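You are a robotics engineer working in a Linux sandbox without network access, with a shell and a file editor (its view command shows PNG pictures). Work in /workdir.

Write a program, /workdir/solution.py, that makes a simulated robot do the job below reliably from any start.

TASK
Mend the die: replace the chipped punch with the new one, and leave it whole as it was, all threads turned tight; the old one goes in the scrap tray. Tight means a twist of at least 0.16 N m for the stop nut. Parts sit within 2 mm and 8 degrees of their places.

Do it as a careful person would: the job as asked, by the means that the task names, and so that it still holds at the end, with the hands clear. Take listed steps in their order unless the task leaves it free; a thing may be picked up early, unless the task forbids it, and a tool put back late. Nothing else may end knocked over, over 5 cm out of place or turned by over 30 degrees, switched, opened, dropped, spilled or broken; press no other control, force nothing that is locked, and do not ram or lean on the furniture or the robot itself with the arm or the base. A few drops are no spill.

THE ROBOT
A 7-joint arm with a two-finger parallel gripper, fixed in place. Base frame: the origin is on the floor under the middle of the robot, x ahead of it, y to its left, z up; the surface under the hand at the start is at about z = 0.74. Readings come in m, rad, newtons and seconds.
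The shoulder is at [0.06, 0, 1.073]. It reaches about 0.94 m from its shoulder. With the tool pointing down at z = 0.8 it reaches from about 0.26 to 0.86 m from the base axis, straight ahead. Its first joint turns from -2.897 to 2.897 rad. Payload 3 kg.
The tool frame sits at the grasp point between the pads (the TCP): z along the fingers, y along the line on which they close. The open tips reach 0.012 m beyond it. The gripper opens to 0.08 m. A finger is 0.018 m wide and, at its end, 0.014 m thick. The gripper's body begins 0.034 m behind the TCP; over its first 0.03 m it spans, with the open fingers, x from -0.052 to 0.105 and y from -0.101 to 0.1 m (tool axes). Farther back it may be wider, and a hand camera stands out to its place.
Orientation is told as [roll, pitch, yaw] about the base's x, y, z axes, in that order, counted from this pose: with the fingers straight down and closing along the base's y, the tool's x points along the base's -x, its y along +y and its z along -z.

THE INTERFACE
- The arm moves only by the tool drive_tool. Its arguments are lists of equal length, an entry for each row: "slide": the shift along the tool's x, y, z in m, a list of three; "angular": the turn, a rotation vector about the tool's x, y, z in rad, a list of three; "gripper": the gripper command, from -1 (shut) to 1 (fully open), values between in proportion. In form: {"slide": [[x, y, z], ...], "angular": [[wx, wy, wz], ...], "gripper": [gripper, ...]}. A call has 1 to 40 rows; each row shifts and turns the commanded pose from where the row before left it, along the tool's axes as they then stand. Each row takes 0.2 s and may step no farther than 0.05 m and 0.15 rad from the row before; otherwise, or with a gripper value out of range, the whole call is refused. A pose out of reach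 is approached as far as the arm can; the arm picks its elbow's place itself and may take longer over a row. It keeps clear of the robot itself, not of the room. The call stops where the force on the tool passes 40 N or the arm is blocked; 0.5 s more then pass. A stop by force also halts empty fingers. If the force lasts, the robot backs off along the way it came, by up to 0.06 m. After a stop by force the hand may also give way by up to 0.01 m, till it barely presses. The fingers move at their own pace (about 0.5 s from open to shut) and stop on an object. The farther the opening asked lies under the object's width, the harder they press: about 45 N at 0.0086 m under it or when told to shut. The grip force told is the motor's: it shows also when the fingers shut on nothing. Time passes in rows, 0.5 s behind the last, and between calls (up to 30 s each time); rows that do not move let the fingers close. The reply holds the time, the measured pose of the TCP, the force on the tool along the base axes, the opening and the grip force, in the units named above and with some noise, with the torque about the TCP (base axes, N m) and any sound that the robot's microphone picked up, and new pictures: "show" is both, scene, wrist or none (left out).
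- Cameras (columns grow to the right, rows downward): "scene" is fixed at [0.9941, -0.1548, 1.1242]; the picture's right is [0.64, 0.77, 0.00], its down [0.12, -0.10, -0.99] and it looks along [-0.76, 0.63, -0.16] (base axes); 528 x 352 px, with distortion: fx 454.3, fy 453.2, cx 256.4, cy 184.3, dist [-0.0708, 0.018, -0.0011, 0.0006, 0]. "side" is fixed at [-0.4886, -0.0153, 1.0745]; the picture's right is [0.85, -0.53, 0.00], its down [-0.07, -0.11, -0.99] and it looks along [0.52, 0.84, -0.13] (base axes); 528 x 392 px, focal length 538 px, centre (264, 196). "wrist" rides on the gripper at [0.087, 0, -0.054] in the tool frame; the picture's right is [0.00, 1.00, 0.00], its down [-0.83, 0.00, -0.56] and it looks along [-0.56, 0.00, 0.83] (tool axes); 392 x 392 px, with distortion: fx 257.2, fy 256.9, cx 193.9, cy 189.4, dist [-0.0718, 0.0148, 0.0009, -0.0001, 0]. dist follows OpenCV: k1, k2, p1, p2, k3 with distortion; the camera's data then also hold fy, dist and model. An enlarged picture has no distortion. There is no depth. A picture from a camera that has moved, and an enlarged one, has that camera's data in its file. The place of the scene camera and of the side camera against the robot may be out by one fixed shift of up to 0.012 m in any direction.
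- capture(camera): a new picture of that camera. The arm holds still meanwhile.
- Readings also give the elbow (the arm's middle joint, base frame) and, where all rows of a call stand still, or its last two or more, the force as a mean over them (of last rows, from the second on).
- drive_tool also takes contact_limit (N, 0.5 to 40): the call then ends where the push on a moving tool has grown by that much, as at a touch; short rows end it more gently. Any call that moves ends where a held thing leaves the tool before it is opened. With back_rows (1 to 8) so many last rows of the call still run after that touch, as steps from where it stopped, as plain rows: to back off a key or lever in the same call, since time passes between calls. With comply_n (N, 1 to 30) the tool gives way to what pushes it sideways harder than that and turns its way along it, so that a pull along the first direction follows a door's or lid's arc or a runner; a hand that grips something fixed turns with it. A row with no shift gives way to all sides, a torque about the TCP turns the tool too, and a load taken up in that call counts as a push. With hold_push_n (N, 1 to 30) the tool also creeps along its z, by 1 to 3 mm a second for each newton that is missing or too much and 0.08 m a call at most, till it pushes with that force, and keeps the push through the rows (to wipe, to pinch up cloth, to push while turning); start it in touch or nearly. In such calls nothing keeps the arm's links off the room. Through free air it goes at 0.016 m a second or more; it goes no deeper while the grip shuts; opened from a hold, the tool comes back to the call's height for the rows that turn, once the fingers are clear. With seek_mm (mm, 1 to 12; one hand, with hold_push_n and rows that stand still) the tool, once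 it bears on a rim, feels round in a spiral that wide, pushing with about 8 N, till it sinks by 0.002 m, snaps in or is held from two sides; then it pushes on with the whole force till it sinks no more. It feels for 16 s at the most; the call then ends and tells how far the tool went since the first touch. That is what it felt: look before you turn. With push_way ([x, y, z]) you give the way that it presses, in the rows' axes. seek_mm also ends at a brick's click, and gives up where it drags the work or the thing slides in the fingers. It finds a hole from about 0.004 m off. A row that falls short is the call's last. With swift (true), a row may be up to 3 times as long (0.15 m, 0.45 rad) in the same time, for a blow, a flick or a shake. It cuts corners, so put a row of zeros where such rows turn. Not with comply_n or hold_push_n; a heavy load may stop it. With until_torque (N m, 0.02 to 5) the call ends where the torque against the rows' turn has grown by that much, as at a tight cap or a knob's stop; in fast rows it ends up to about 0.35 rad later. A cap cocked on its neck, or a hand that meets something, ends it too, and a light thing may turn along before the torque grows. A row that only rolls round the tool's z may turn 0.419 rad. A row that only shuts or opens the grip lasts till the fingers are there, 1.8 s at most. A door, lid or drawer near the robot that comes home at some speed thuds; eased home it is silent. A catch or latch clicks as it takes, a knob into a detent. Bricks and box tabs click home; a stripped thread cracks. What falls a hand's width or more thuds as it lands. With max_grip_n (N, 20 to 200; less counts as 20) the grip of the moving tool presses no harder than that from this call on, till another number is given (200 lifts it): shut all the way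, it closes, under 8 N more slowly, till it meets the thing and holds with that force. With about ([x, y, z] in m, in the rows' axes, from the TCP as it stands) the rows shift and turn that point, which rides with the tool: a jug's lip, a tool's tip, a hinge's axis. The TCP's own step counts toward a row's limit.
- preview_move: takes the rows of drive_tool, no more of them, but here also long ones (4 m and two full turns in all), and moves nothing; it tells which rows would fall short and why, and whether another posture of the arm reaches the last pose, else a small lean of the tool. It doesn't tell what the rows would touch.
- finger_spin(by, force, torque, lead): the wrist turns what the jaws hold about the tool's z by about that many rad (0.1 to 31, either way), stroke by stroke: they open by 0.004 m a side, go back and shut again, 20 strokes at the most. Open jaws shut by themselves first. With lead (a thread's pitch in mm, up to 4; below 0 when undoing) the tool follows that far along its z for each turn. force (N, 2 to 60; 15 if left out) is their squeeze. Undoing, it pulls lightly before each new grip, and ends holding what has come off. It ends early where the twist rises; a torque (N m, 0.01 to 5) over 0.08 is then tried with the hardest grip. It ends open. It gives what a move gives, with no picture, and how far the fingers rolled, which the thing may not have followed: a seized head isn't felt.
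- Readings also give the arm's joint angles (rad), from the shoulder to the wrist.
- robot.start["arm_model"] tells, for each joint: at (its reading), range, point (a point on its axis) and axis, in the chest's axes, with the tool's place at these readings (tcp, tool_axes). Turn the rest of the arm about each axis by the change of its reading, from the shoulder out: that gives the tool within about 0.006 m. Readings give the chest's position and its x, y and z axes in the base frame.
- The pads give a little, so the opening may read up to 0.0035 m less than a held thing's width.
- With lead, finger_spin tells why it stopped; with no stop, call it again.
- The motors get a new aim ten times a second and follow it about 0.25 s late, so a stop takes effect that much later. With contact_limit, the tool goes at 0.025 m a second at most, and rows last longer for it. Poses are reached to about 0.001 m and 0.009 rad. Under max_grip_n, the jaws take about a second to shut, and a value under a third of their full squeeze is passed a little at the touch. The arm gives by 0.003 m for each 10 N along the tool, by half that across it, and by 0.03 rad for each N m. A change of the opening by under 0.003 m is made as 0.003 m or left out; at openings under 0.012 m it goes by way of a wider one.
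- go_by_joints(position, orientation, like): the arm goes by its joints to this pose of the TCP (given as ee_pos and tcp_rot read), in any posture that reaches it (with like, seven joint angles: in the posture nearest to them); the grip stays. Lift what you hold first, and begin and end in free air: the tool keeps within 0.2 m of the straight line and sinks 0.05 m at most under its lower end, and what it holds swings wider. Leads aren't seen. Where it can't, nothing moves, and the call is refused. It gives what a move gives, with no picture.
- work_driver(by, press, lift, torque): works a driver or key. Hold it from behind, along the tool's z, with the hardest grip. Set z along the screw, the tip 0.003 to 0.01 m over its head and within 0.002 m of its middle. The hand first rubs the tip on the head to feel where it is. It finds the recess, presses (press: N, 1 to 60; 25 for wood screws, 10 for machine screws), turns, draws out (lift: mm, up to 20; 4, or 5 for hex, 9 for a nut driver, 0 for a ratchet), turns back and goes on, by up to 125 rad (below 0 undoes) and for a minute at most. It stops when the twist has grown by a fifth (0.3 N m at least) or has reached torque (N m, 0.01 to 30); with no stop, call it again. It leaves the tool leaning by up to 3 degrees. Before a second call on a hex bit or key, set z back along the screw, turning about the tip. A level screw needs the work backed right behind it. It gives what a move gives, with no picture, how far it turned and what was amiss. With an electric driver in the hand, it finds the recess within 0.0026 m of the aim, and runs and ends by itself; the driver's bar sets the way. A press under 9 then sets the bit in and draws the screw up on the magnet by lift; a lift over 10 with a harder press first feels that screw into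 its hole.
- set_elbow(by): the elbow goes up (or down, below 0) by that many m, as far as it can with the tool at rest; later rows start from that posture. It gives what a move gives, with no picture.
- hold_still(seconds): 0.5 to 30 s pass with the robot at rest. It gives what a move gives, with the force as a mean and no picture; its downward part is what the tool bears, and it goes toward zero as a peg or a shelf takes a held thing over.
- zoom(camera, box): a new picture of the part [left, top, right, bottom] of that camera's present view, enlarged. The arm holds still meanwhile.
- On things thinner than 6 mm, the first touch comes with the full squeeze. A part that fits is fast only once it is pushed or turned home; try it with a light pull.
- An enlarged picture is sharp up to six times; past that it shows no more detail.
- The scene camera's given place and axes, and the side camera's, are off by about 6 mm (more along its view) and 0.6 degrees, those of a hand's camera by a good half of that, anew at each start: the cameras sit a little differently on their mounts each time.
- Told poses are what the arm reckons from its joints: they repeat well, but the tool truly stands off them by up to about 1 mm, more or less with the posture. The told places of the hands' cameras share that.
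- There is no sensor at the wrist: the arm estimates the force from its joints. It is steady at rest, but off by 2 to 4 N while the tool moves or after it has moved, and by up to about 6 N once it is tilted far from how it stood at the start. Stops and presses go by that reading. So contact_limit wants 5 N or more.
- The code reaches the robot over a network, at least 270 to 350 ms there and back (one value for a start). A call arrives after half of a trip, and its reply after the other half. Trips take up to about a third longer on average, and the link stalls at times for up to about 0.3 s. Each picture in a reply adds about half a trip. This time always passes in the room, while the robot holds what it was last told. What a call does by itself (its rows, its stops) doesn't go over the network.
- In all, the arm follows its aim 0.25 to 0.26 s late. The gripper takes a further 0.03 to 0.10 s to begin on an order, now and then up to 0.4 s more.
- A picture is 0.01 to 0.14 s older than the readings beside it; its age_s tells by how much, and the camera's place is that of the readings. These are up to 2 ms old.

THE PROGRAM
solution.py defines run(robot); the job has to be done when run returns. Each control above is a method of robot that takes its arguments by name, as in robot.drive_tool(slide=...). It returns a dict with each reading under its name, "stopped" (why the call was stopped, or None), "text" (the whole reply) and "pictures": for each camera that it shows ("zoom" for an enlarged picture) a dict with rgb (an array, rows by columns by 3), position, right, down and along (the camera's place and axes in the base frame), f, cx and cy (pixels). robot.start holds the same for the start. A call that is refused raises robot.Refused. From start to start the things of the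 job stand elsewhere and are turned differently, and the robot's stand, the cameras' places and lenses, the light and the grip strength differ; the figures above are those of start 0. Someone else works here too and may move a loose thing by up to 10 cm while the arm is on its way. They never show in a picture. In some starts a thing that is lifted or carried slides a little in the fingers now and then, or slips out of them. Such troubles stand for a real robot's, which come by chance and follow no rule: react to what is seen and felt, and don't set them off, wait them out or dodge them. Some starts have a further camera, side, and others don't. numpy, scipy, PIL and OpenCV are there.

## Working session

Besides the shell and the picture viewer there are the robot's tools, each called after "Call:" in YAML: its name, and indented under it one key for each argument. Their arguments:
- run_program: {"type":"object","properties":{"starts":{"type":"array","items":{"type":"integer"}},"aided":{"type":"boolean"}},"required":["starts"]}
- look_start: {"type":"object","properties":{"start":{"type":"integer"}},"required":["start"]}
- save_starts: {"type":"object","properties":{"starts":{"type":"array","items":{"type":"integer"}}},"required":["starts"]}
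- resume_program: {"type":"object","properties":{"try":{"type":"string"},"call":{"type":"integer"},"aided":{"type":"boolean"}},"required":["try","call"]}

Start 0 reads:
clock: 0.0
ee_pos: [-0.2056, 0.3388, 1.0971]
tcp_rot: [0.0, -0.002, 0.0]
ft_force: [0.0, 0.0, 0.0]
torque: [0.0, 0.0, 0.0]
grip_width: 0.08
finger_force: 0.0
joint angles: [1.108, -0.707, 0.956, 2.36, 0.583, 1.292, 1.751]
elbow: [-0.0761, -0.1208, 1.344]
chest position: [-0.0001, 0.0002, 1.0729]
chest axes: [[1.0, -0.0004, 0.0], [0.0004, 1.0, 0.0], [0.0, 0.0, 1.0]]
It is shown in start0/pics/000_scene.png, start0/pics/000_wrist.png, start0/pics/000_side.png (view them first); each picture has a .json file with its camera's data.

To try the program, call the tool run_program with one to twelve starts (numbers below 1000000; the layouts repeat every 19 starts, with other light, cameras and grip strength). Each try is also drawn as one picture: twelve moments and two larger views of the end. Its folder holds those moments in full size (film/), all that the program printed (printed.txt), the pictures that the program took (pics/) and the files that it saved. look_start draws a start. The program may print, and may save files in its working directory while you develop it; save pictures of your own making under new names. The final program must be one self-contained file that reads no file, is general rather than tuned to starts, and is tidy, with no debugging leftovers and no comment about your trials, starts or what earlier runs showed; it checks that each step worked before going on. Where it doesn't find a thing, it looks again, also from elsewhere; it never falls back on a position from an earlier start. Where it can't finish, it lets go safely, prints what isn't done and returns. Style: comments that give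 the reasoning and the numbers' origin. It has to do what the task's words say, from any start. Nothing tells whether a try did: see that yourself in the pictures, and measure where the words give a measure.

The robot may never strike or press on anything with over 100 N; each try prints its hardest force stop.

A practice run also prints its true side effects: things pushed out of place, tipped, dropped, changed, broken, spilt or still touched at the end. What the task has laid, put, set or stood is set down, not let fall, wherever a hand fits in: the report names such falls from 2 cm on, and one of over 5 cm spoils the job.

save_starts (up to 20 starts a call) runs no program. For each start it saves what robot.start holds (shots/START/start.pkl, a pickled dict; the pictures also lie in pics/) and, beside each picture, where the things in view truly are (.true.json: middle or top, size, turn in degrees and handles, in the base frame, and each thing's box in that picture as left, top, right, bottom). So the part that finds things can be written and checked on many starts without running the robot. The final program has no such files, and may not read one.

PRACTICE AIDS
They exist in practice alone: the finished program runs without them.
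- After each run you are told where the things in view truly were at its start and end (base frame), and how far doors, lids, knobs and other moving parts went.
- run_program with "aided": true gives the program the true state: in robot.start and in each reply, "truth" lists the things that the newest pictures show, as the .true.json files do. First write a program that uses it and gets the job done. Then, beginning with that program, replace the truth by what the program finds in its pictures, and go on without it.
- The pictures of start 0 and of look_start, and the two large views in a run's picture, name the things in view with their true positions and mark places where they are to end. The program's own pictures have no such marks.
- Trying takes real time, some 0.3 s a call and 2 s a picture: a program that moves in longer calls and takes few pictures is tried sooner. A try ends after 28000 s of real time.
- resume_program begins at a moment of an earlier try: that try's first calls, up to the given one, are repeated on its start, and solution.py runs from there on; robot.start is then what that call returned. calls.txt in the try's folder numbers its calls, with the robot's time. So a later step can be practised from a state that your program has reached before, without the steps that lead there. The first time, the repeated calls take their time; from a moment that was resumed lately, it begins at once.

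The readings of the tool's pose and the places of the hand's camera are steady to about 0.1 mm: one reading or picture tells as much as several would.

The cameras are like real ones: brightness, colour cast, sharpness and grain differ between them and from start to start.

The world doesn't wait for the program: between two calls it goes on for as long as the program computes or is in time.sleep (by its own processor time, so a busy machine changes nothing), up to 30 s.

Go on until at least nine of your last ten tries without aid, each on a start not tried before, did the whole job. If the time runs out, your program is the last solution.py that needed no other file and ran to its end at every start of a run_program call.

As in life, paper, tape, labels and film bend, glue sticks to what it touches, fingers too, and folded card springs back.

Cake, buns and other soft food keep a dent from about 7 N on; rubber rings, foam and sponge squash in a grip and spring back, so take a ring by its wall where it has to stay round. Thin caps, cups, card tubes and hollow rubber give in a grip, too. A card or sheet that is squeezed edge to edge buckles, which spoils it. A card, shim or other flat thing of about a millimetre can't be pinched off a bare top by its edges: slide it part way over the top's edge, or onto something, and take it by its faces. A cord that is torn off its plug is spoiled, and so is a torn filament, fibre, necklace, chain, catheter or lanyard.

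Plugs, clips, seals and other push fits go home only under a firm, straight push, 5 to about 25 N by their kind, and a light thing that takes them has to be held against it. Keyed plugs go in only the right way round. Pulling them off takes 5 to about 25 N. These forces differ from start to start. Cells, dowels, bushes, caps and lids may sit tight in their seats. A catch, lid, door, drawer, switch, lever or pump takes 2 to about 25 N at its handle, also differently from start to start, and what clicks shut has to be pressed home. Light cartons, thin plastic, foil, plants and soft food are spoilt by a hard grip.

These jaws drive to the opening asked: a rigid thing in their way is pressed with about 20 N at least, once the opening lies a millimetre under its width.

```bash
cd /workdir; ls -laR . | head -50; cat start0/pics/*.json; nproc; free -g; python3 -c "import sys,numpy,scipy,cv2;print(sys.version,numpy.__version__,scipy.__version__,cv2.__version__)"; pip list 2>/dev/null
```

```text
.:
total 16
drwxr-xr-x  4 agent agent 4096 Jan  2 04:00 .
drwxr-xr-x 22 root  root  4096 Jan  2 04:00 ..
drwxr-xr-x  2 agent agent 4096 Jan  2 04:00 pics
drwxr-xr-x  3 agent agent 4096 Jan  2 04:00 start0

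./pics:
total 8
drwxr-xr-x 2 agent agent 4096 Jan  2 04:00 .
drwxr-xr-x 4 agent agent 4096 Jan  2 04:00 ..

./start0:
total 12
drwxr-xr-x 3 agent agent 4096 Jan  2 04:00 .
drwxr-xr-x 4 agent agent 4096 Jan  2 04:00 ..
drwxr-xr-x 2 agent agent 4096 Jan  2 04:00 pics

./start0/pics:
total 732
drwxr-xr-x 2 agent agent   4096 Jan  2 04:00 .
drwxr-xr-x 3 agent agent   4096 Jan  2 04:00 ..
-rw-r--r-- 1 agent agent    276 Jan  1  1970 000_scene.json
-rw-r--r-- 1 agent agent 262114 Jan  1  1970 000_scene.png
-rw-r--r-- 1 agent agent    199 Jan  1  1970 000_side.json
-rw-r--r-- 1 agent agent 293573 Jan  1  1970 000_side.png
-rw-r--r-- 1 agent agent    273 Jan  1  1970 000_wrist.json
-rw-r--r-- 1 agent agent 171472 Jan  1  1970 000_wrist.png
{"position": [0.9941, -0.1548, 1.1242], "right": [0.6376, 0.7703, 0.0], "down": [0.1215, -0.1006, -0.9875], "along": [-0.7607, 0.6296, -0.1578], "f": 454.3, "cx": 256.4, "cy": 184.3, "fy": 453.2, "dist": [-0.0708, 0.018, -0.0011, 0.0006, 0], "model": "radial", "age_s": 0.033}{"position": [-0.4886, -0.0153, 1.0745], "right": [0.8504, -0.5261, 0.0], "down": [-0.0659, -0.1065, -0.9921], "along": [0.522, 0.8437, -0.1252], "f": 538.5, "cx": 264.0, "cy": 196.0, "age_s": 0.021}{"position": [-0.2929, 0.338, 1.1519], "right": [0.0001, 1.0, 0.001], "down": [0.8266, -0.0007, 0.5628], "along": [0.5628, 0.0009, -0.8266], "f": 257.2, "cx": 193.9, "cy": 189.4, "fy": 256.9, "dist": [-0.0718, 0.0148, 0.0009, -0.0001, 0], "model": "radial", "age_s": 0.026}2
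               total        used        free      shared  buff/cache   available
Mem:               3           0           3           0           0           3
Swap:              0           0           0
3.13.15 (main, Aug  5 2026, 12:25:43) [GCC 15.3.0] 2.3.5 1.16.1 4.12.0
```

View /workdir/start0/pics/000_scene.png

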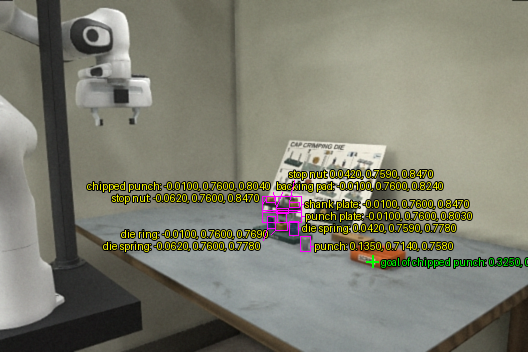

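View /workdir/start0/pics/000_wrist.png

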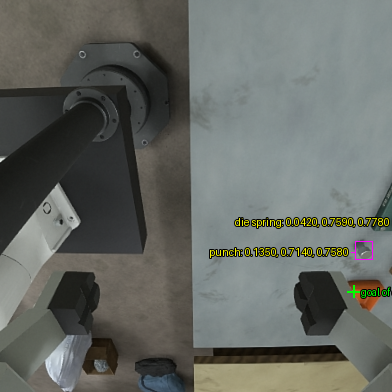

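View /workdir/start0/pics/000_side.png

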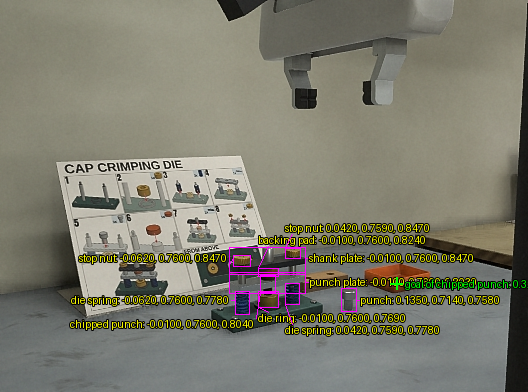

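Call:
save_starts:
  starts: [0,1,2,3,4,5,6,7,8,9,10,11,12,13,14,15,16,17,18]

```text
shots/0: start.pkl, pics/000_scene.true.json, pics/000_wrist.true.json, pics/000_side.true.json
shots/1: start.pkl, pics/000_scene.true.json, pics/000_wrist.true.json, pics/000_side.true.json
shots/2: start.pkl, pics/000_scene.true.json, pics/000_wrist.true.json, pics/000_side.true.json
shots/3: start.pkl, pics/000_scene.true.json, pics/000_wrist.true.json, pics/000_side.true.json
shots/4: start.pkl, pics/000_scene.true.json, pics/000_wrist.true.json, pics/000_side.true.json
shots/5: start.pkl, pics/000_scene.true.json, pics/000_wrist.true.json, pics/000_side.true.json
shots/6: start.pkl, pics/000_scene.true.json, pics/000_wrist.true.json, pics/000_side.true.json
shots/7: start.pkl, pics/000_scene.true.json, pics/000_wrist.true.json, pics/000_side.true.json
shots/8: start.pkl, pics/000_scene.true.json, pics/000_wrist.true.json, pics/000_side.true.json
shots/9: start.pkl, pics/000_scene.true.json, pics/000_wrist.true.json, pics/000_side.true.json
shots/10: start.pkl, pics/000_scene.true.json, pics/000_wrist.true.json, pics/000_side.true.json
shots/11: start.pkl, pics/000_scene.true.json, pics/000_wrist.true.json, pics/000_side.true.json
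shots/12: start.pkl, pics/000_scene.true.json, pics/000_wrist.true.json, pics/000_side.true.json
shots/13: start.pkl, pics/000_scene.true.json, pics/000_wrist.true.json, pics/000_side.true.json
shots/14: start.pkl, pics/000_scene.true.json, pics/000_wrist.true.json, pics/000_side.true.json
shots/15: start.pkl, pics/000_scene.true.json, pics/000_wrist.true.json, pics/000_side.true.json
shots/16: start.pkl, pics/000_scene.true.json, pics/000_wrist.true.json, pics/000_side.true.json
shots/17: start.pkl, pics/000_scene.true.json, pics/000_wrist.true.json, pics/000_side.true.json
shots/18: start.pkl, pics/000_scene.true.json, pics/000_wrist.true.json, pics/000_side.true.json
```

```bash
cd /workdir; ls -R shots/0; for f in shots/0/pics/*.true.json; do echo $f; python3 -m json.tool --compact $f; done; python3 -c "
import pickle
d=pickle.load(open('shots/0/start.pkl','rb'))
for k,v in d.items():
    if k=='pictures':
        for c,p in v.items(): print(c,{a:(b if a!='rgb' else b.shape) for a,b in p.items()})
    else: print(k,':',v)
"
```

```text
shots/0:
pics
start.pkl

shots/0/pics:
000_scene.json
000_scene.png
000_scene.true.json
000_side.json
000_side.png
000_side.true.json
000_wrist.json
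000_wrist.png
000_wrist.true.json
shots/0/pics/000_scene.true.json
{"time_s":0.0,"things":[{"name":"die ring","centre":[-0.01,0.76,0.769],"size":[0.036,0.036,0.022],"yaw":0.0,"tilt":0,"foot_top_z":[0.758,0.78],"box":[275,222,287,230]},{"name":"die spring","centre":[-0.062,0.76,0.778],"size":[0.025,0.025,0.04],"yaw":0.0,"tilt":0,"foot_top_z":[0.758,0.798],"box":[267,216,275,228]},{"name":"die spring","centre":[0.042,0.759,0.778],"size":[0.025,0.025,0.04],"yaw":0.0,"tilt":0,"foot_top_z":[0.758,0.798],"box":[289,221,298,235]},{"name":"punch plate","centre":[-0.01,0.76,0.803],"size":[0.136,0.04,0.01],"yaw":0.0,"tilt":0,"foot_top_z":[0.798,0.808],"box":[262,210,301,222]},{"name":"punch","centre":[0.135,0.714,0.758],"size":[0.026,0.025,0.036],"yaw":-125.0,"tilt":0,"foot_top_z":[0.74,0.776],"box":[300,236,310,251]},{"name":"backing pad","centre":[-0.01,0.76,0.824],"size":[0.034,0.034,0.012],"yaw":0.0,"tilt":0,"foot_top_z":[0.818,0.83],"box":[276,208,288,213]},{"name":"shank plate","centre":[-0.01,0.76,0.847],"size":[0.136,0.04,0.034],"yaw":0.0,"tilt":0,"foot_top_z":[0.83,0.863],"box":[262,196,301,212]},{"name":"stop nut","centre":[-0.062,0.76,0.847],"size":[0.028,0.028,0.013],"yaw":0.0,"tilt":0,"foot_top_z":[0.841,0.854],"box":[266,196,275,202]},{"name":"stop nut","centre":[0.042,0.759,0.847],"size":[0.028,0.028,0.013],"yaw":0.0,"tilt":0,"foot_top_z":[0.841,0.854],"box":[289,202,299,207]},{"name":"chipped punch","centre":[-0.01,0.76,0.804],"size":[0.026,0.025,0.036],"yaw":0.0,"tilt":0,"foot_top_z":[0.786,0.822],"box":[277,212,286,222]},{"name":"die scrap","top":[0.325,0.779,0.744],"size":[0.104,0.084],"yaw":0.0}]}
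shots/0/pics/000_side.true.json
{"time_s":0.0,"things":[{"name":"die ring","centre":[-0.01,0.76,0.769],"size":[0.036,0.036,0.022],"yaw":0.0,"tilt":0,"foot_top_z":[0.758,0.78],"box":[258,291,278,307]},{"name":"die spring","centre":[-0.062,0.76,0.778],"size":[0.025,0.025,0.04],"yaw":0.0,"tilt":0,"foot_top_z":[0.758,0.798],"box":[235,291,249,314]},{"name":"die spring","centre":[0.042,0.759,0.778],"size":[0.025,0.025,0.04],"yaw":0.0,"tilt":0,"foot_top_z":[0.758,0.798],"box":[285,283,299,304]},{"name":"punch plate","centre":[-0.01,0.76,0.803],"size":[0.136,0.04,0.01],"yaw":0.0,"tilt":0,"foot_top_z":[0.798,0.808],"box":[229,272,305,293]},{"name":"punch","centre":[0.135,0.714,0.758],"size":[0.026,0.025,0.036],"yaw":-125.0,"tilt":0,"foot_top_z":[0.74,0.776],"box":[341,288,356,311]},{"name":"backing pad","centre":[-0.01,0.76,0.824],"size":[0.034,0.034,0.012],"yaw":0.0,"tilt":0,"foot_top_z":[0.818,0.83],"box":[258,268,278,276]},{"name":"shank plate","centre":[-0.01,0.76,0.847],"size":[0.136,0.04,0.034],"yaw":0.0,"tilt":0,"foot_top_z":[0.83,0.863],"box":[229,247,305,274]},{"name":"stop nut","centre":[-0.062,0.76,0.847],"size":[0.028,0.028,0.013],"yaw":0.0,"tilt":0,"foot_top_z":[0.841,0.854],"box":[233,255,250,266]},{"name":"stop nut","centre":[0.042,0.759,0.847],"size":[0.028,0.028,0.013],"yaw":0.0,"tilt":0,"foot_top_z":[0.841,0.854],"box":[285,248,300,258]},{"name":"chipped punch","centre":[-0.01,0.76,0.804],"size":[0.026,0.025,0.036],"yaw":0.0,"tilt":0,"foot_top_z":[0.786,0.822],"box":[260,275,275,292]},{"name":"die scrap","top":[0.325,0.779,0.744],"size":[0.104,0.084],"yaw":0.0}]}
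shots/0/pics/000_wrist.true.json
{"time_s":0.0,"things":[{"name":"die ring","centre":[-0.01,0.76,0.769],"size":[0.036,0.036,0.022],"yaw":0.0,"tilt":0,"foot_top_z":[0.758,0.78]},{"name":"die spring","centre":[-0.062,0.76,0.778],"size":[0.025,0.025,0.04],"yaw":0.0,"tilt":0,"foot_top_z":[0.758,0.798]},{"name":"die spring","centre":[0.042,0.759,0.778],"size":[0.025,0.025,0.04],"yaw":0.0,"tilt":0,"foot_top_z":[0.758,0.798],"box":[393,213,403,230]},{"name":"punch plate","centre":[-0.01,0.76,0.803],"size":[0.136,0.04,0.01],"yaw":0.0,"tilt":0,"foot_top_z":[0.798,0.808]},{"name":"punch","centre":[0.135,0.714,0.758],"size":[0.026,0.025,0.036],"yaw":-125.0,"tilt":0,"foot_top_z":[0.74,0.776],"box":[355,241,372,259]},{"name":"backing pad","centre":[-0.01,0.76,0.824],"size":[0.034,0.034,0.012],"yaw":0.0,"tilt":0,"foot_top_z":[0.818,0.83]},{"name":"shank plate","centre":[-0.01,0.76,0.847],"size":[0.136,0.04,0.034],"yaw":0.0,"tilt":0,"foot_top_z":[0.83,0.863]},{"name":"stop nut","centre":[-0.062,0.76,0.847],"size":[0.028,0.028,0.013],"yaw":0.0,"tilt":0,"foot_top_z":[0.841,0.854]},{"name":"stop nut","centre":[0.042,0.759,0.847],"size":[0.028,0.028,0.013],"yaw":0.0,"tilt":0,"foot_top_z":[0.841,0.854]},{"name":"chipped punch","centre":[-0.01,0.76,0.804],"size":[0.026,0.025,0.036],"yaw":0.0,"tilt":0,"foot_top_z":[0.786,0.822]},{"name":"die scrap","top":[0.325,0.779,0.744],"size":[0.104,0.084],"yaw":0.0}]}
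stopped : None
text : clock: 0.0
ee_pos: [-0.2056, 0.3388, 1.0971]
tcp_rot: [0.0, -0.002, 0.0]
ft_force: [0.0, 0.0, 0.0]
torque: [0.0, 0.0, 0.0]
grip_width: 0.08
finger_force: 0.0
joint angles: [1.108, -0.707, 0.956, 2.36, 0.583, 1.292, 1.751]
elbow: [-0.0761, -0.1208, 1.344]
chest position: [-0.0001, 0.0002, 1.0729]
chest axes: [[1.0, -0.0004, 0.0], [0.0004, 1.0, 0.0], [0.0, 0.0, 1.0]]
clock : 0.0
ee_pos : [-0.2056, 0.3388, 1.0971]
tcp_rot : [0.0, -0.002, 0.0]
ft_force : [0.0, 0.0, 0.0]
torque : [0.0, 0.0, 0.0]
grip_width : 0.08
finger_force : 0.0
joint angles : [1.108, -0.707, 0.956, 2.36, 0.583, 1.292, 1.751]
elbow : [-0.0761, -0.1208, 1.344]
chest position : [-0.0001, 0.0002, 1.0729]
chest axes : [[1.0, -0.0004, 0.0], [0.0004, 1.0, 0.0], [0.0, 0.0, 1.0]]
scene {'position': array([ 0.9941, -0.1548,  1.1242]), 'right': array([0.6376, 0.7703, 0.    ]), 'down': array([ 0.1215, -0.1006, -0.9875]), 'along': array([-0.7607,  0.6296, -0.1578]), 'f': 454.3, 'cx': 256.4, 'cy': 184.3, 'fy': 453.2, 'dist': array([-0.0708,  0.018 , -0.0011,  0.0006,  0.    ]), 'model': 'radial', 'age_s': 0.033, 'rgb': (352, 528, 3)}
wrist {'position': array([-0.2929,  0.338 ,  1.1519]), 'right': array([1.e-04, 1.e+00, 1.e-03]), 'down': array([ 8.266e-01, -7.000e-04,  5.628e-01]), 'along': array([ 0.5628,  0.0009, -0.8266]), 'f': 257.2, 'cx': 193.9, 'cy': 189.4, 'fy': 256.9, 'dist': array([-0.0718,  0.0148,  0.0009, -0.0001,  0.    ]), 'model': 'radial', 'age_s': 0.026, 'rgb': (392, 392, 3)}
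side {'position': array([-0.4886, -0.0153,  1.0745]), 'right': array([ 0.8504, -0.5261,  0.    ]), 'down': array([-0.0659, -0.1065, -0.9921]), 'along': array([ 0.522 ,  0.8437, -0.1252]), 'f': 538.5, 'cx': 264.0, 'cy': 196.0, 'age_s': 0.021, 'rgb': (392, 528, 3)}
arm_model : {'at': [1.10881, -0.70651, 0.95661, 2.35934, 0.58294, 1.29189, 1.75109], 'range': [[-2.86234, 2.86234], [-1.72788, 1.72788], [-2.86234, 2.86234], [0.10472, 3.03687], [-2.86234, 2.86234], [-0.57596, 3.12414], [-3.64774, 2.07694]], 'point': [[0.06, 0.0, 0.0], [0.06, 0.0, 0.0], [-0.0314, -0.1836, 0.2404], [-0.0757, -0.1212, 0.2712], [-0.1902, 0.2523, 0.2314], [-0.1902, 0.2523, 0.2314], [-0.2059, 0.3389, 0.1243]], 'axis': [[0.0, 0.0, 1.0], [-0.8952, 0.4457, 0.0], [-0.2893, -0.5812, 0.7606], [-0.7929, -0.2997, -0.5306], [-0.1728, 0.9455, -0.2759], [-0.9836, -0.1802, -0.0018], [0.0018, -0.0004, -1.0]], 'slides': [False, False, False, False, False, False, False], 'tcp': [-0.2057, 0.3388, 0.0243], 'tool_axes': [[-1.0, -0.0009, -0.0018], [-0.0009, 1.0, -0.0004], [0.0018, -0.0004, -1.0]]}
```

```bash
cd /workdir; cat > summ.py <<'E'
import pickle,json,glob
for s in range(19):
    d=pickle.load(open(f'shots/{s}/start.pkl','rb'))
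    t=json.load(open(f'shots/{s}/pics/000_scene.true.json'))['things']
    print('==',s,d['ee_pos'],d['tcp_rot'],d['joint angles'],[k for k in d if isinstance(d[k],dict)], d['chest position'], d['scene']['position'], d['side']['position'] if 'side' in d else None)
    for x in t:
        if x['name'] in('stop nut','punch','die scrap','shank plate','chipped punch','die ring'):
            print('   ',x['name'],x.get('centre',x.get('top')),x['size'],x['yaw'],x.get('tilt'),x.get('foot_top_z'))
    print('   ',sorted(set(x['name'] for x in t)))
E
python3 summ.py
python3 -c "
from PIL import Image
for cam in ['scene','side','wrist']:
    ims=[Image.open(f'shots/{s}/pics/000_{cam}.png') for s in range(19)]
    w,h=ims[0].size
    for part,(a,b) in enumerate([(0,9),(9,19)]):
        M=Image.new('RGB',(w*3,h*((b-a+2)//3)))
        for i,im in enumerate(ims[a:b]): M.paste(im,((i%3)*w,(i//3)*h))
        M.save(f'pics/m_{cam}{part}.png')
"
```

```text
Traceback (most recent call last):
  File "/workdir/summ.py", line 5, in <module>
    print('==',s,d['ee_pos'],d['tcp_rot'],d['joint angles'],[k for k in d if isinstance(d[k],dict)], d['chest position'], d['scene']['position'], d['side']['position'] if 'side' in d else None)
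                                                                                                                          ~^^^^^^^^^
KeyError: 'scene'
```

View /workdir/pics/m_scene0.png

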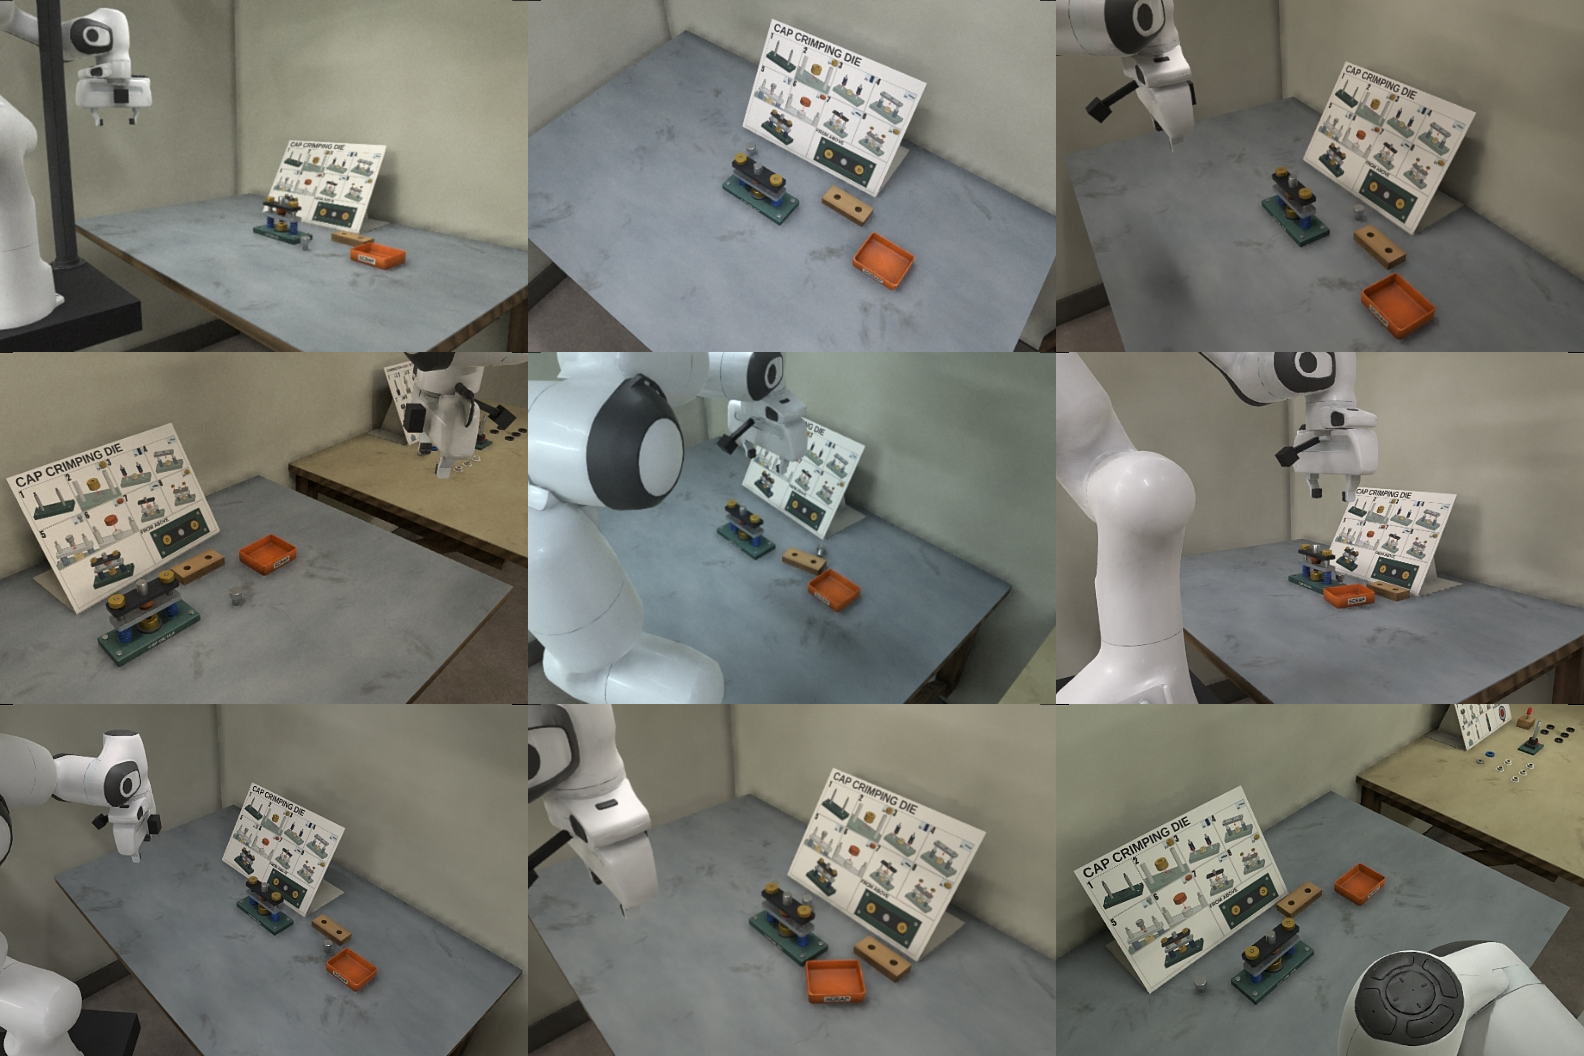

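```bash
cd /workdir; cat > summ.py <<'E'
import pickle,json,glob
for s in range(19):
    d=pickle.load(open(f'shots/{s}/start.pkl','rb'))
    t={}
    for c in ['scene','side','wrist']:
        for x in json.load(open(f'shots/{s}/pics/000_{c}.true.json'))['things']:
            t[(x['name'],tuple(x.get('centre',x.get('top'))))]=x
    P=d['pictures']
    print('==',s,d['ee_pos'],d['tcp_rot'],d['joint angles'], d['chest position'], P['scene']['position'], P['side']['position'] if 'side' in P else None)
    for x in t.values():
        if x['name'] in('punch','die scrap','shank plate'):
            print('   ',x['name'],x.get('centre',x.get('top')),x['size'],x['yaw'],x.get('tilt'),x.get('foot_top_z'))
    print('   ',len(t), [x['centre'] for x in t.values() if x['name']=='stop nut'])
E
python3 summ.py
```

```text
== 0 [-0.2056, 0.3388, 1.0971] [0.0, -0.002, 0.0] [1.108, -0.707, 0.956, 2.36, 0.583, 1.292, 1.751] [-0.0001, 0.0002, 1.0729] [ 0.9941 -0.1548  1.1242] [-0.4886 -0.0153  1.0745]
    punch [0.135, 0.714, 0.758] [0.026, 0.025, 0.036] -125.0 0 [0.74, 0.776]
    shank plate [-0.01, 0.76, 0.847] [0.136, 0.04, 0.034] 0.0 0 [0.83, 0.863]
    die scrap [0.325, 0.779, 0.744] [0.104, 0.084] 0.0 None None
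    11 [[-0.062, 0.76, 0.847], [0.042, 0.759, 0.847]]
== 1 [0.286, 0.4811, 1.1304] [0.0, 0.0, 0.0] [1.131, -0.086, 0.0, 2.014, 0.0, 1.213, 1.133] [0.0001, 0.0001, 1.0728] [ 0.1804 -0.2362  1.6621] [ 0.3288 -0.6943  1.1267]
    punch [0.752, 0.316, 0.758] [0.026, 0.025, 0.036] 132.0 0 [0.74, 0.776]
    shank plate [0.66, 0.21, 0.847] [0.136, 0.04, 0.034] -90.0 0 [0.83, 0.863]
    die scrap [0.679, -0.125, 0.744] [0.104, 0.084] -90.0 None None
    11 [[0.659, 0.262, 0.847], [0.66, 0.158, 0.847]]
== 2 [0.4061, 0.382, 1.0562] [0.002, -0.003, -0.005] [0.826, -0.082, 0.01, 2.206, -0.002, 1.014, 0.841] [0.0, -0.0001, 1.073] [ 0.2578 -0.2761  1.3896] [0.1173 0.8991 1.132 ]
    punch [0.788, 0.329, 0.758] [0.026, 0.025, 0.036] -145.0 0 [0.74, 0.776]
    shank plate [0.66, 0.41, 0.847] [0.136, 0.04, 0.034] -90.0 0 [0.83, 0.863]
    die scrap [0.679, 0.075, 0.744] [0.104, 0.084] -90.0 None None
    11 [[0.659, 0.462, 0.847], [0.659, 0.358, 0.847]]
== 3 [0.1607, -0.3997, 1.085] [0.0, 0.0, 0.0] [-1.295, -0.426, -0.026, 2.473, -0.012, 1.094, -1.314] [0.0001, 0.0001, 1.073] [0.417  0.2645 1.3643] [-0.2423 -0.6436  1.1273]
    punch [0.491, -0.442, 0.758] [0.026, 0.025, 0.036] 7.0 0 [0.74, 0.776]
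    shank plate [0.65, -0.353, 0.847] [0.136, 0.04, 0.034] -135.0 0 [0.83, 0.863]
    die scrap [0.427, -0.604, 0.744] [0.104, 0.084] -135.0 None None
    11 [[0.687, -0.316, 0.847], [0.613, -0.39, 0.847]]
== 4 [0.5042, 0.2271, 1.1409] [0.0, 0.0, 0.0] [0.469, -0.19, 0.003, 2.103, 0.0, 1.229, 0.473] [-0.0, 0.0, 1.073] [-0.0487 -0.4063  1.5921] [0.0796 0.9456 1.2767]
    punch [0.724, 0.26, 0.751] [0.026, 0.025, 0.036] -76.0 77 [0.73, 0.773]
    shank plate [0.61, 0.46, 0.847] [0.136, 0.04, 0.034] -90.0 0 [0.83, 0.863]
    die scrap [0.629, 0.125, 0.744] [0.104, 0.084] -90.0 None None
    13 [[0.609, 0.512, 0.847], [0.609, 0.408, 0.847]]
== 5 [0.4095, 0.0136, 1.0508] [0.0, 0.0, 0.0] [0.033, -0.604, 0.007, 2.702, 0.003, 1.042, 0.035] [0.0001, 0.0, 1.0732] [-0.0963 -0.6331  1.126 ] [0.2049 0.9404 1.0719]
    punch [0.711, 0.365, 0.758] [0.026, 0.025, 0.036] -63.0 0 [0.74, 0.776]
    shank plate [0.659, 0.41, 0.847] [0.136, 0.04, 0.034] -90.0 0 [0.83, 0.863]
    die scrap [0.641, 0.242, 0.744] [0.104, 0.084] -14.0 None None
    12 [[0.659, 0.462, 0.847], [0.659, 0.358, 0.847]]
== 6 [0.1658, 0.4584, 1.0859] [0.002, 0.0, -0.002] [1.337, -0.243, 0.005, 2.299, 0.002, 1.082, 1.344] [-0.0001, 0.0001, 1.073] [ 0.5272 -0.46    1.6896] [ 0.778  -1.0432  1.2835]
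    punch [0.648, 0.47, 0.758] [0.026, 0.025, 0.036] -62.0 0 [0.74, 0.776]
    shank plate [0.459, 0.615, 0.847] [0.136, 0.04, 0.034] -45.0 0 [0.83, 0.863]
    die scrap [0.71, 0.392, 0.744] [0.104, 0.084] -45.0 None None
    11 [[0.423, 0.652, 0.847], [0.496, 0.578, 0.847]]
== 7 [0.3924, 0.1222, 1.1085] [0.0, -0.002, 0.0] [0.326, -0.641, 0.023, 2.576, 0.014, 1.203, 0.339] [0.0, 0.0, 1.0732] [ 0.2808 -0.3441  1.4391] [0.1285 0.6858 1.1924]
    punch [0.86, 0.252, 0.758] [0.026, 0.025, 0.036] 110.0 0 [0.74, 0.776]
    shank plate [0.76, 0.21, 0.847] [0.136, 0.04, 0.034] -90.0 0 [0.83, 0.863]
    die scrap [0.735, 0.039, 0.744] [0.104, 0.084] -39.0 None None
    11 [[0.76, 0.262, 0.847], [0.76, 0.158, 0.847]]
== 8 [0.2544, 0.4344, 1.0372] [0.0, 0.0, 0.002] [1.131, -0.175, 0.017, 2.36, 0.003, 0.955, 1.145] [0.0001, 0.0001, 1.073] [0.2047 0.5999 1.5798] [ 0.1203 -0.6018  1.1082]
    punch [0.732, 0.353, 0.758] [0.026, 0.025, 0.036] -97.0 0 [0.74, 0.776]
    shank plate [0.66, 0.21, 0.847] [0.136, 0.04, 0.034] -90.0 0 [0.83, 0.863]
    die scrap [0.679, -0.125, 0.744] [0.104, 0.084] -90.0 None None
    11 [[0.659, 0.262, 0.847], [0.66, 0.158, 0.847]]
== 9 [0.4719, 0.1134, 1.0518] [0.0, 0.0, 0.0] [0.271, -0.342, -0.002, 2.487, 0.0, 0.995, 0.269] [-0.0001, 0.0001, 1.0732] [0.3735 0.6777 1.4547] [-0.157  -0.5581  1.1583]
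    punch [0.654, 0.196, 0.758] [0.026, 0.025, 0.036] 157.0 0 [0.74, 0.776]
    shank plate [0.76, 0.31, 0.847] [0.136, 0.04, 0.034] -90.0 0 [0.83, 0.863]
    die scrap [0.779, -0.025, 0.744] [0.104, 0.084] -90.0 None None
    11 [[0.76, 0.362, 0.847], [0.76, 0.258, 0.847]]
== 10 [0.2389, 0.4995, 1.1171] [0.0, 0.0, 0.0] [1.208, -0.082, 0.017, 2.046, 0.002, 1.178, 1.225] [-0.0001, -0.0001, 1.0731] [ 0.0682 -0.4731  1.0753] [0.0193 0.9132 1.0759]
    punch [0.707, 0.357, 0.758] [0.026, 0.025, 0.036] 60.0 0 [0.74, 0.776]
    shank plate [0.609, 0.36, 0.847] [0.136, 0.04, 0.034] -90.0 0 [0.83, 0.863]
    die scrap [0.629, 0.025, 0.744] [0.104, 0.084] -90.0 None None
    11 [[0.609, 0.412, 0.847], [0.609, 0.308, 0.847]]
== 11 [0.4553, 0.3072, 1.0673] [0.0, 0.0, 0.0] [0.641, -0.134, 0.019, 2.236, 0.003, 1.04, 0.658] [0.0001, 0.0, 1.0731] [ 0.3044 -0.1022  1.7715] [ 0.2902 -0.8897  1.0897]
    punch [0.685, 0.013, 0.758] [0.026, 0.025, 0.036] 103.0 0 [0.74, 0.776]
    shank plate [0.66, -0.09, 0.847] [0.136, 0.04, 0.034] -90.0 0 [0.83, 0.863]
    die scrap [0.679, -0.425, 0.744] [0.104, 0.084] -90.0 None None
    11 [[0.66, -0.038, 0.847], [0.66, -0.142, 0.847]]
== 12 [0.1084, -0.4908, 1.0884] [0.0, 0.0, 0.0] [-1.405, -0.176, -0.065, 2.224, -0.012, 1.093, -1.463] [-0.0002, 0.0, 1.0729] [0.6399 0.0518 1.5886] [-0.6493 -0.6262  1.303 ]
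    punch [0.551, -0.507, 0.758] [0.026, 0.025, 0.036] 6.0 0 [0.74, 0.776]
    shank plate [0.65, -0.495, 0.847] [0.136, 0.04, 0.034] -135.0 0 [0.83, 0.863]
    die scrap [0.427, -0.746, 0.744] [0.104, 0.084] -135.0 None None
    11 [[0.687, -0.458, 0.847], [0.613, -0.531, 0.847]]
== 13 [0.4038, 0.3334, 1.0844] [0.0, 0.0, 0.0] [0.747, -0.215, 0.023, 2.276, 0.005, 1.082, 0.766] [0.0001, 0.0001, 1.073] [0.205  0.2181 2.0387] [ 0.187  -0.9849  1.3756]
    punch [0.748, 0.253, 0.758] [0.026, 0.025, 0.036] -1.0 0 [0.74, 0.776]
    shank plate [0.66, 0.11, 0.847] [0.136, 0.04, 0.034] -90.0 0 [0.83, 0.863]
    die scrap [0.679, -0.225, 0.744] [0.104, 0.084] -90.0 None None
    11 [[0.66, 0.162, 0.847], [0.66, 0.058, 0.847]]
== 14 [0.3614, 0.3976, 1.1227] [0.0, 0.0, -0.002] [0.904, -0.182, 0.016, 2.142, 0.003, 1.182, 0.922] [-0.0, 0.0001, 1.0732] [ 0.2785 -0.6041  1.4341] [-0.1353 -1.3757  1.1955]
    punch [0.698, 0.193, 0.758] [0.026, 0.025, 0.036] -56.0 0 [0.74, 0.776]
    shank plate [0.76, 0.11, 0.847] [0.136, 0.04, 0.034] -90.0 0 [0.83, 0.863]
    die scrap [0.779, -0.225, 0.744] [0.104, 0.084] -90.0 None None
    10 [[0.76, 0.162, 0.847], [0.76, 0.058, 0.847]]
== 15 [0.1024, 0.5299, 1.0427] [0.005, 0.003, -0.002] [1.477, -0.019, 0.014, 2.171, 0.003, 0.986, 1.489] [0.0001, 0.0, 1.073] [ 0.3904 -0.6139  1.1158] [-0.4656  0.559   1.0673]
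    punch [0.5, 0.516, 0.758] [0.026, 0.025, 0.036] -155.0 0 [0.74, 0.776]
    shank plate [0.389, 0.686, 0.847] [0.136, 0.04, 0.034] -45.0 0 [0.83, 0.863]
    die scrap [0.64, 0.463, 0.744] [0.104, 0.084] -45.0 None None
    11 [[0.352, 0.722, 0.847], [0.425, 0.649, 0.847]]
== 16 [0.4591, 0.068, 1.1319] [0.0, -0.002, 0.001] [0.134, -0.48, 0.03, 2.396, 0.014, 1.223, 0.155] [-0.0001, 0.0001, 1.073] [0.2738 0.5615 1.542 ] [ 0.1019 -0.8018  1.1383]
    punch [0.856, 0.149, 0.758] [0.026, 0.025, 0.036] 103.0 0 [0.74, 0.776]
    shank plate [0.76, 0.31, 0.847] [0.136, 0.04, 0.034] -90.0 0 [0.83, 0.863]
    die scrap [0.779, -0.025, 0.744] [0.104, 0.084] -90.0 None None
    11 [[0.76, 0.362, 0.847], [0.76, 0.258, 0.847]]
== 17 [0.4154, 0.0278, 1.051] [0.0, 0.0, 0.002] [0.073, -0.579, 0.003, 2.684, 0.002, 1.037, 0.073] [0.0002, -0.0, 1.0732] [ 0.2827 -0.3587  1.4196] [0.0417 0.7606 1.1859]
    punch [0.841, 0.272, 0.758] [0.026, 0.025, 0.036] 65.0 0 [0.74, 0.776]
    shank plate [0.759, 0.31, 0.847] [0.136, 0.04, 0.034] -90.0 0 [0.83, 0.863]
    die scrap [0.78, -0.025, 0.744] [0.104, 0.084] -90.0 None None
    11 [[0.759, 0.362, 0.847], [0.759, 0.258, 0.847]]
== 18 [0.3066, 0.4099, 1.0445] [0.002, 0.0, 0.002] [1.016, -0.175, 0.012, 2.342, 0.003, 0.974, 1.026] [-0.0001, 0.0, 1.073] [ 0.2772 -0.476   1.3577] [0.1024 0.9091 1.1422]
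    punch [0.75, 0.336, 0.758] [0.026, 0.025, 0.036] 156.0 0 [0.74, 0.776]
    shank plate [0.66, 0.31, 0.847] [0.136, 0.04, 0.034] -90.0 0 [0.83, 0.863]
    die scrap [0.679, -0.025, 0.744] [0.104, 0.084] -90.0 None None
    11 [[0.659, 0.362, 0.847], [0.659, 0.258, 0.847]]
```

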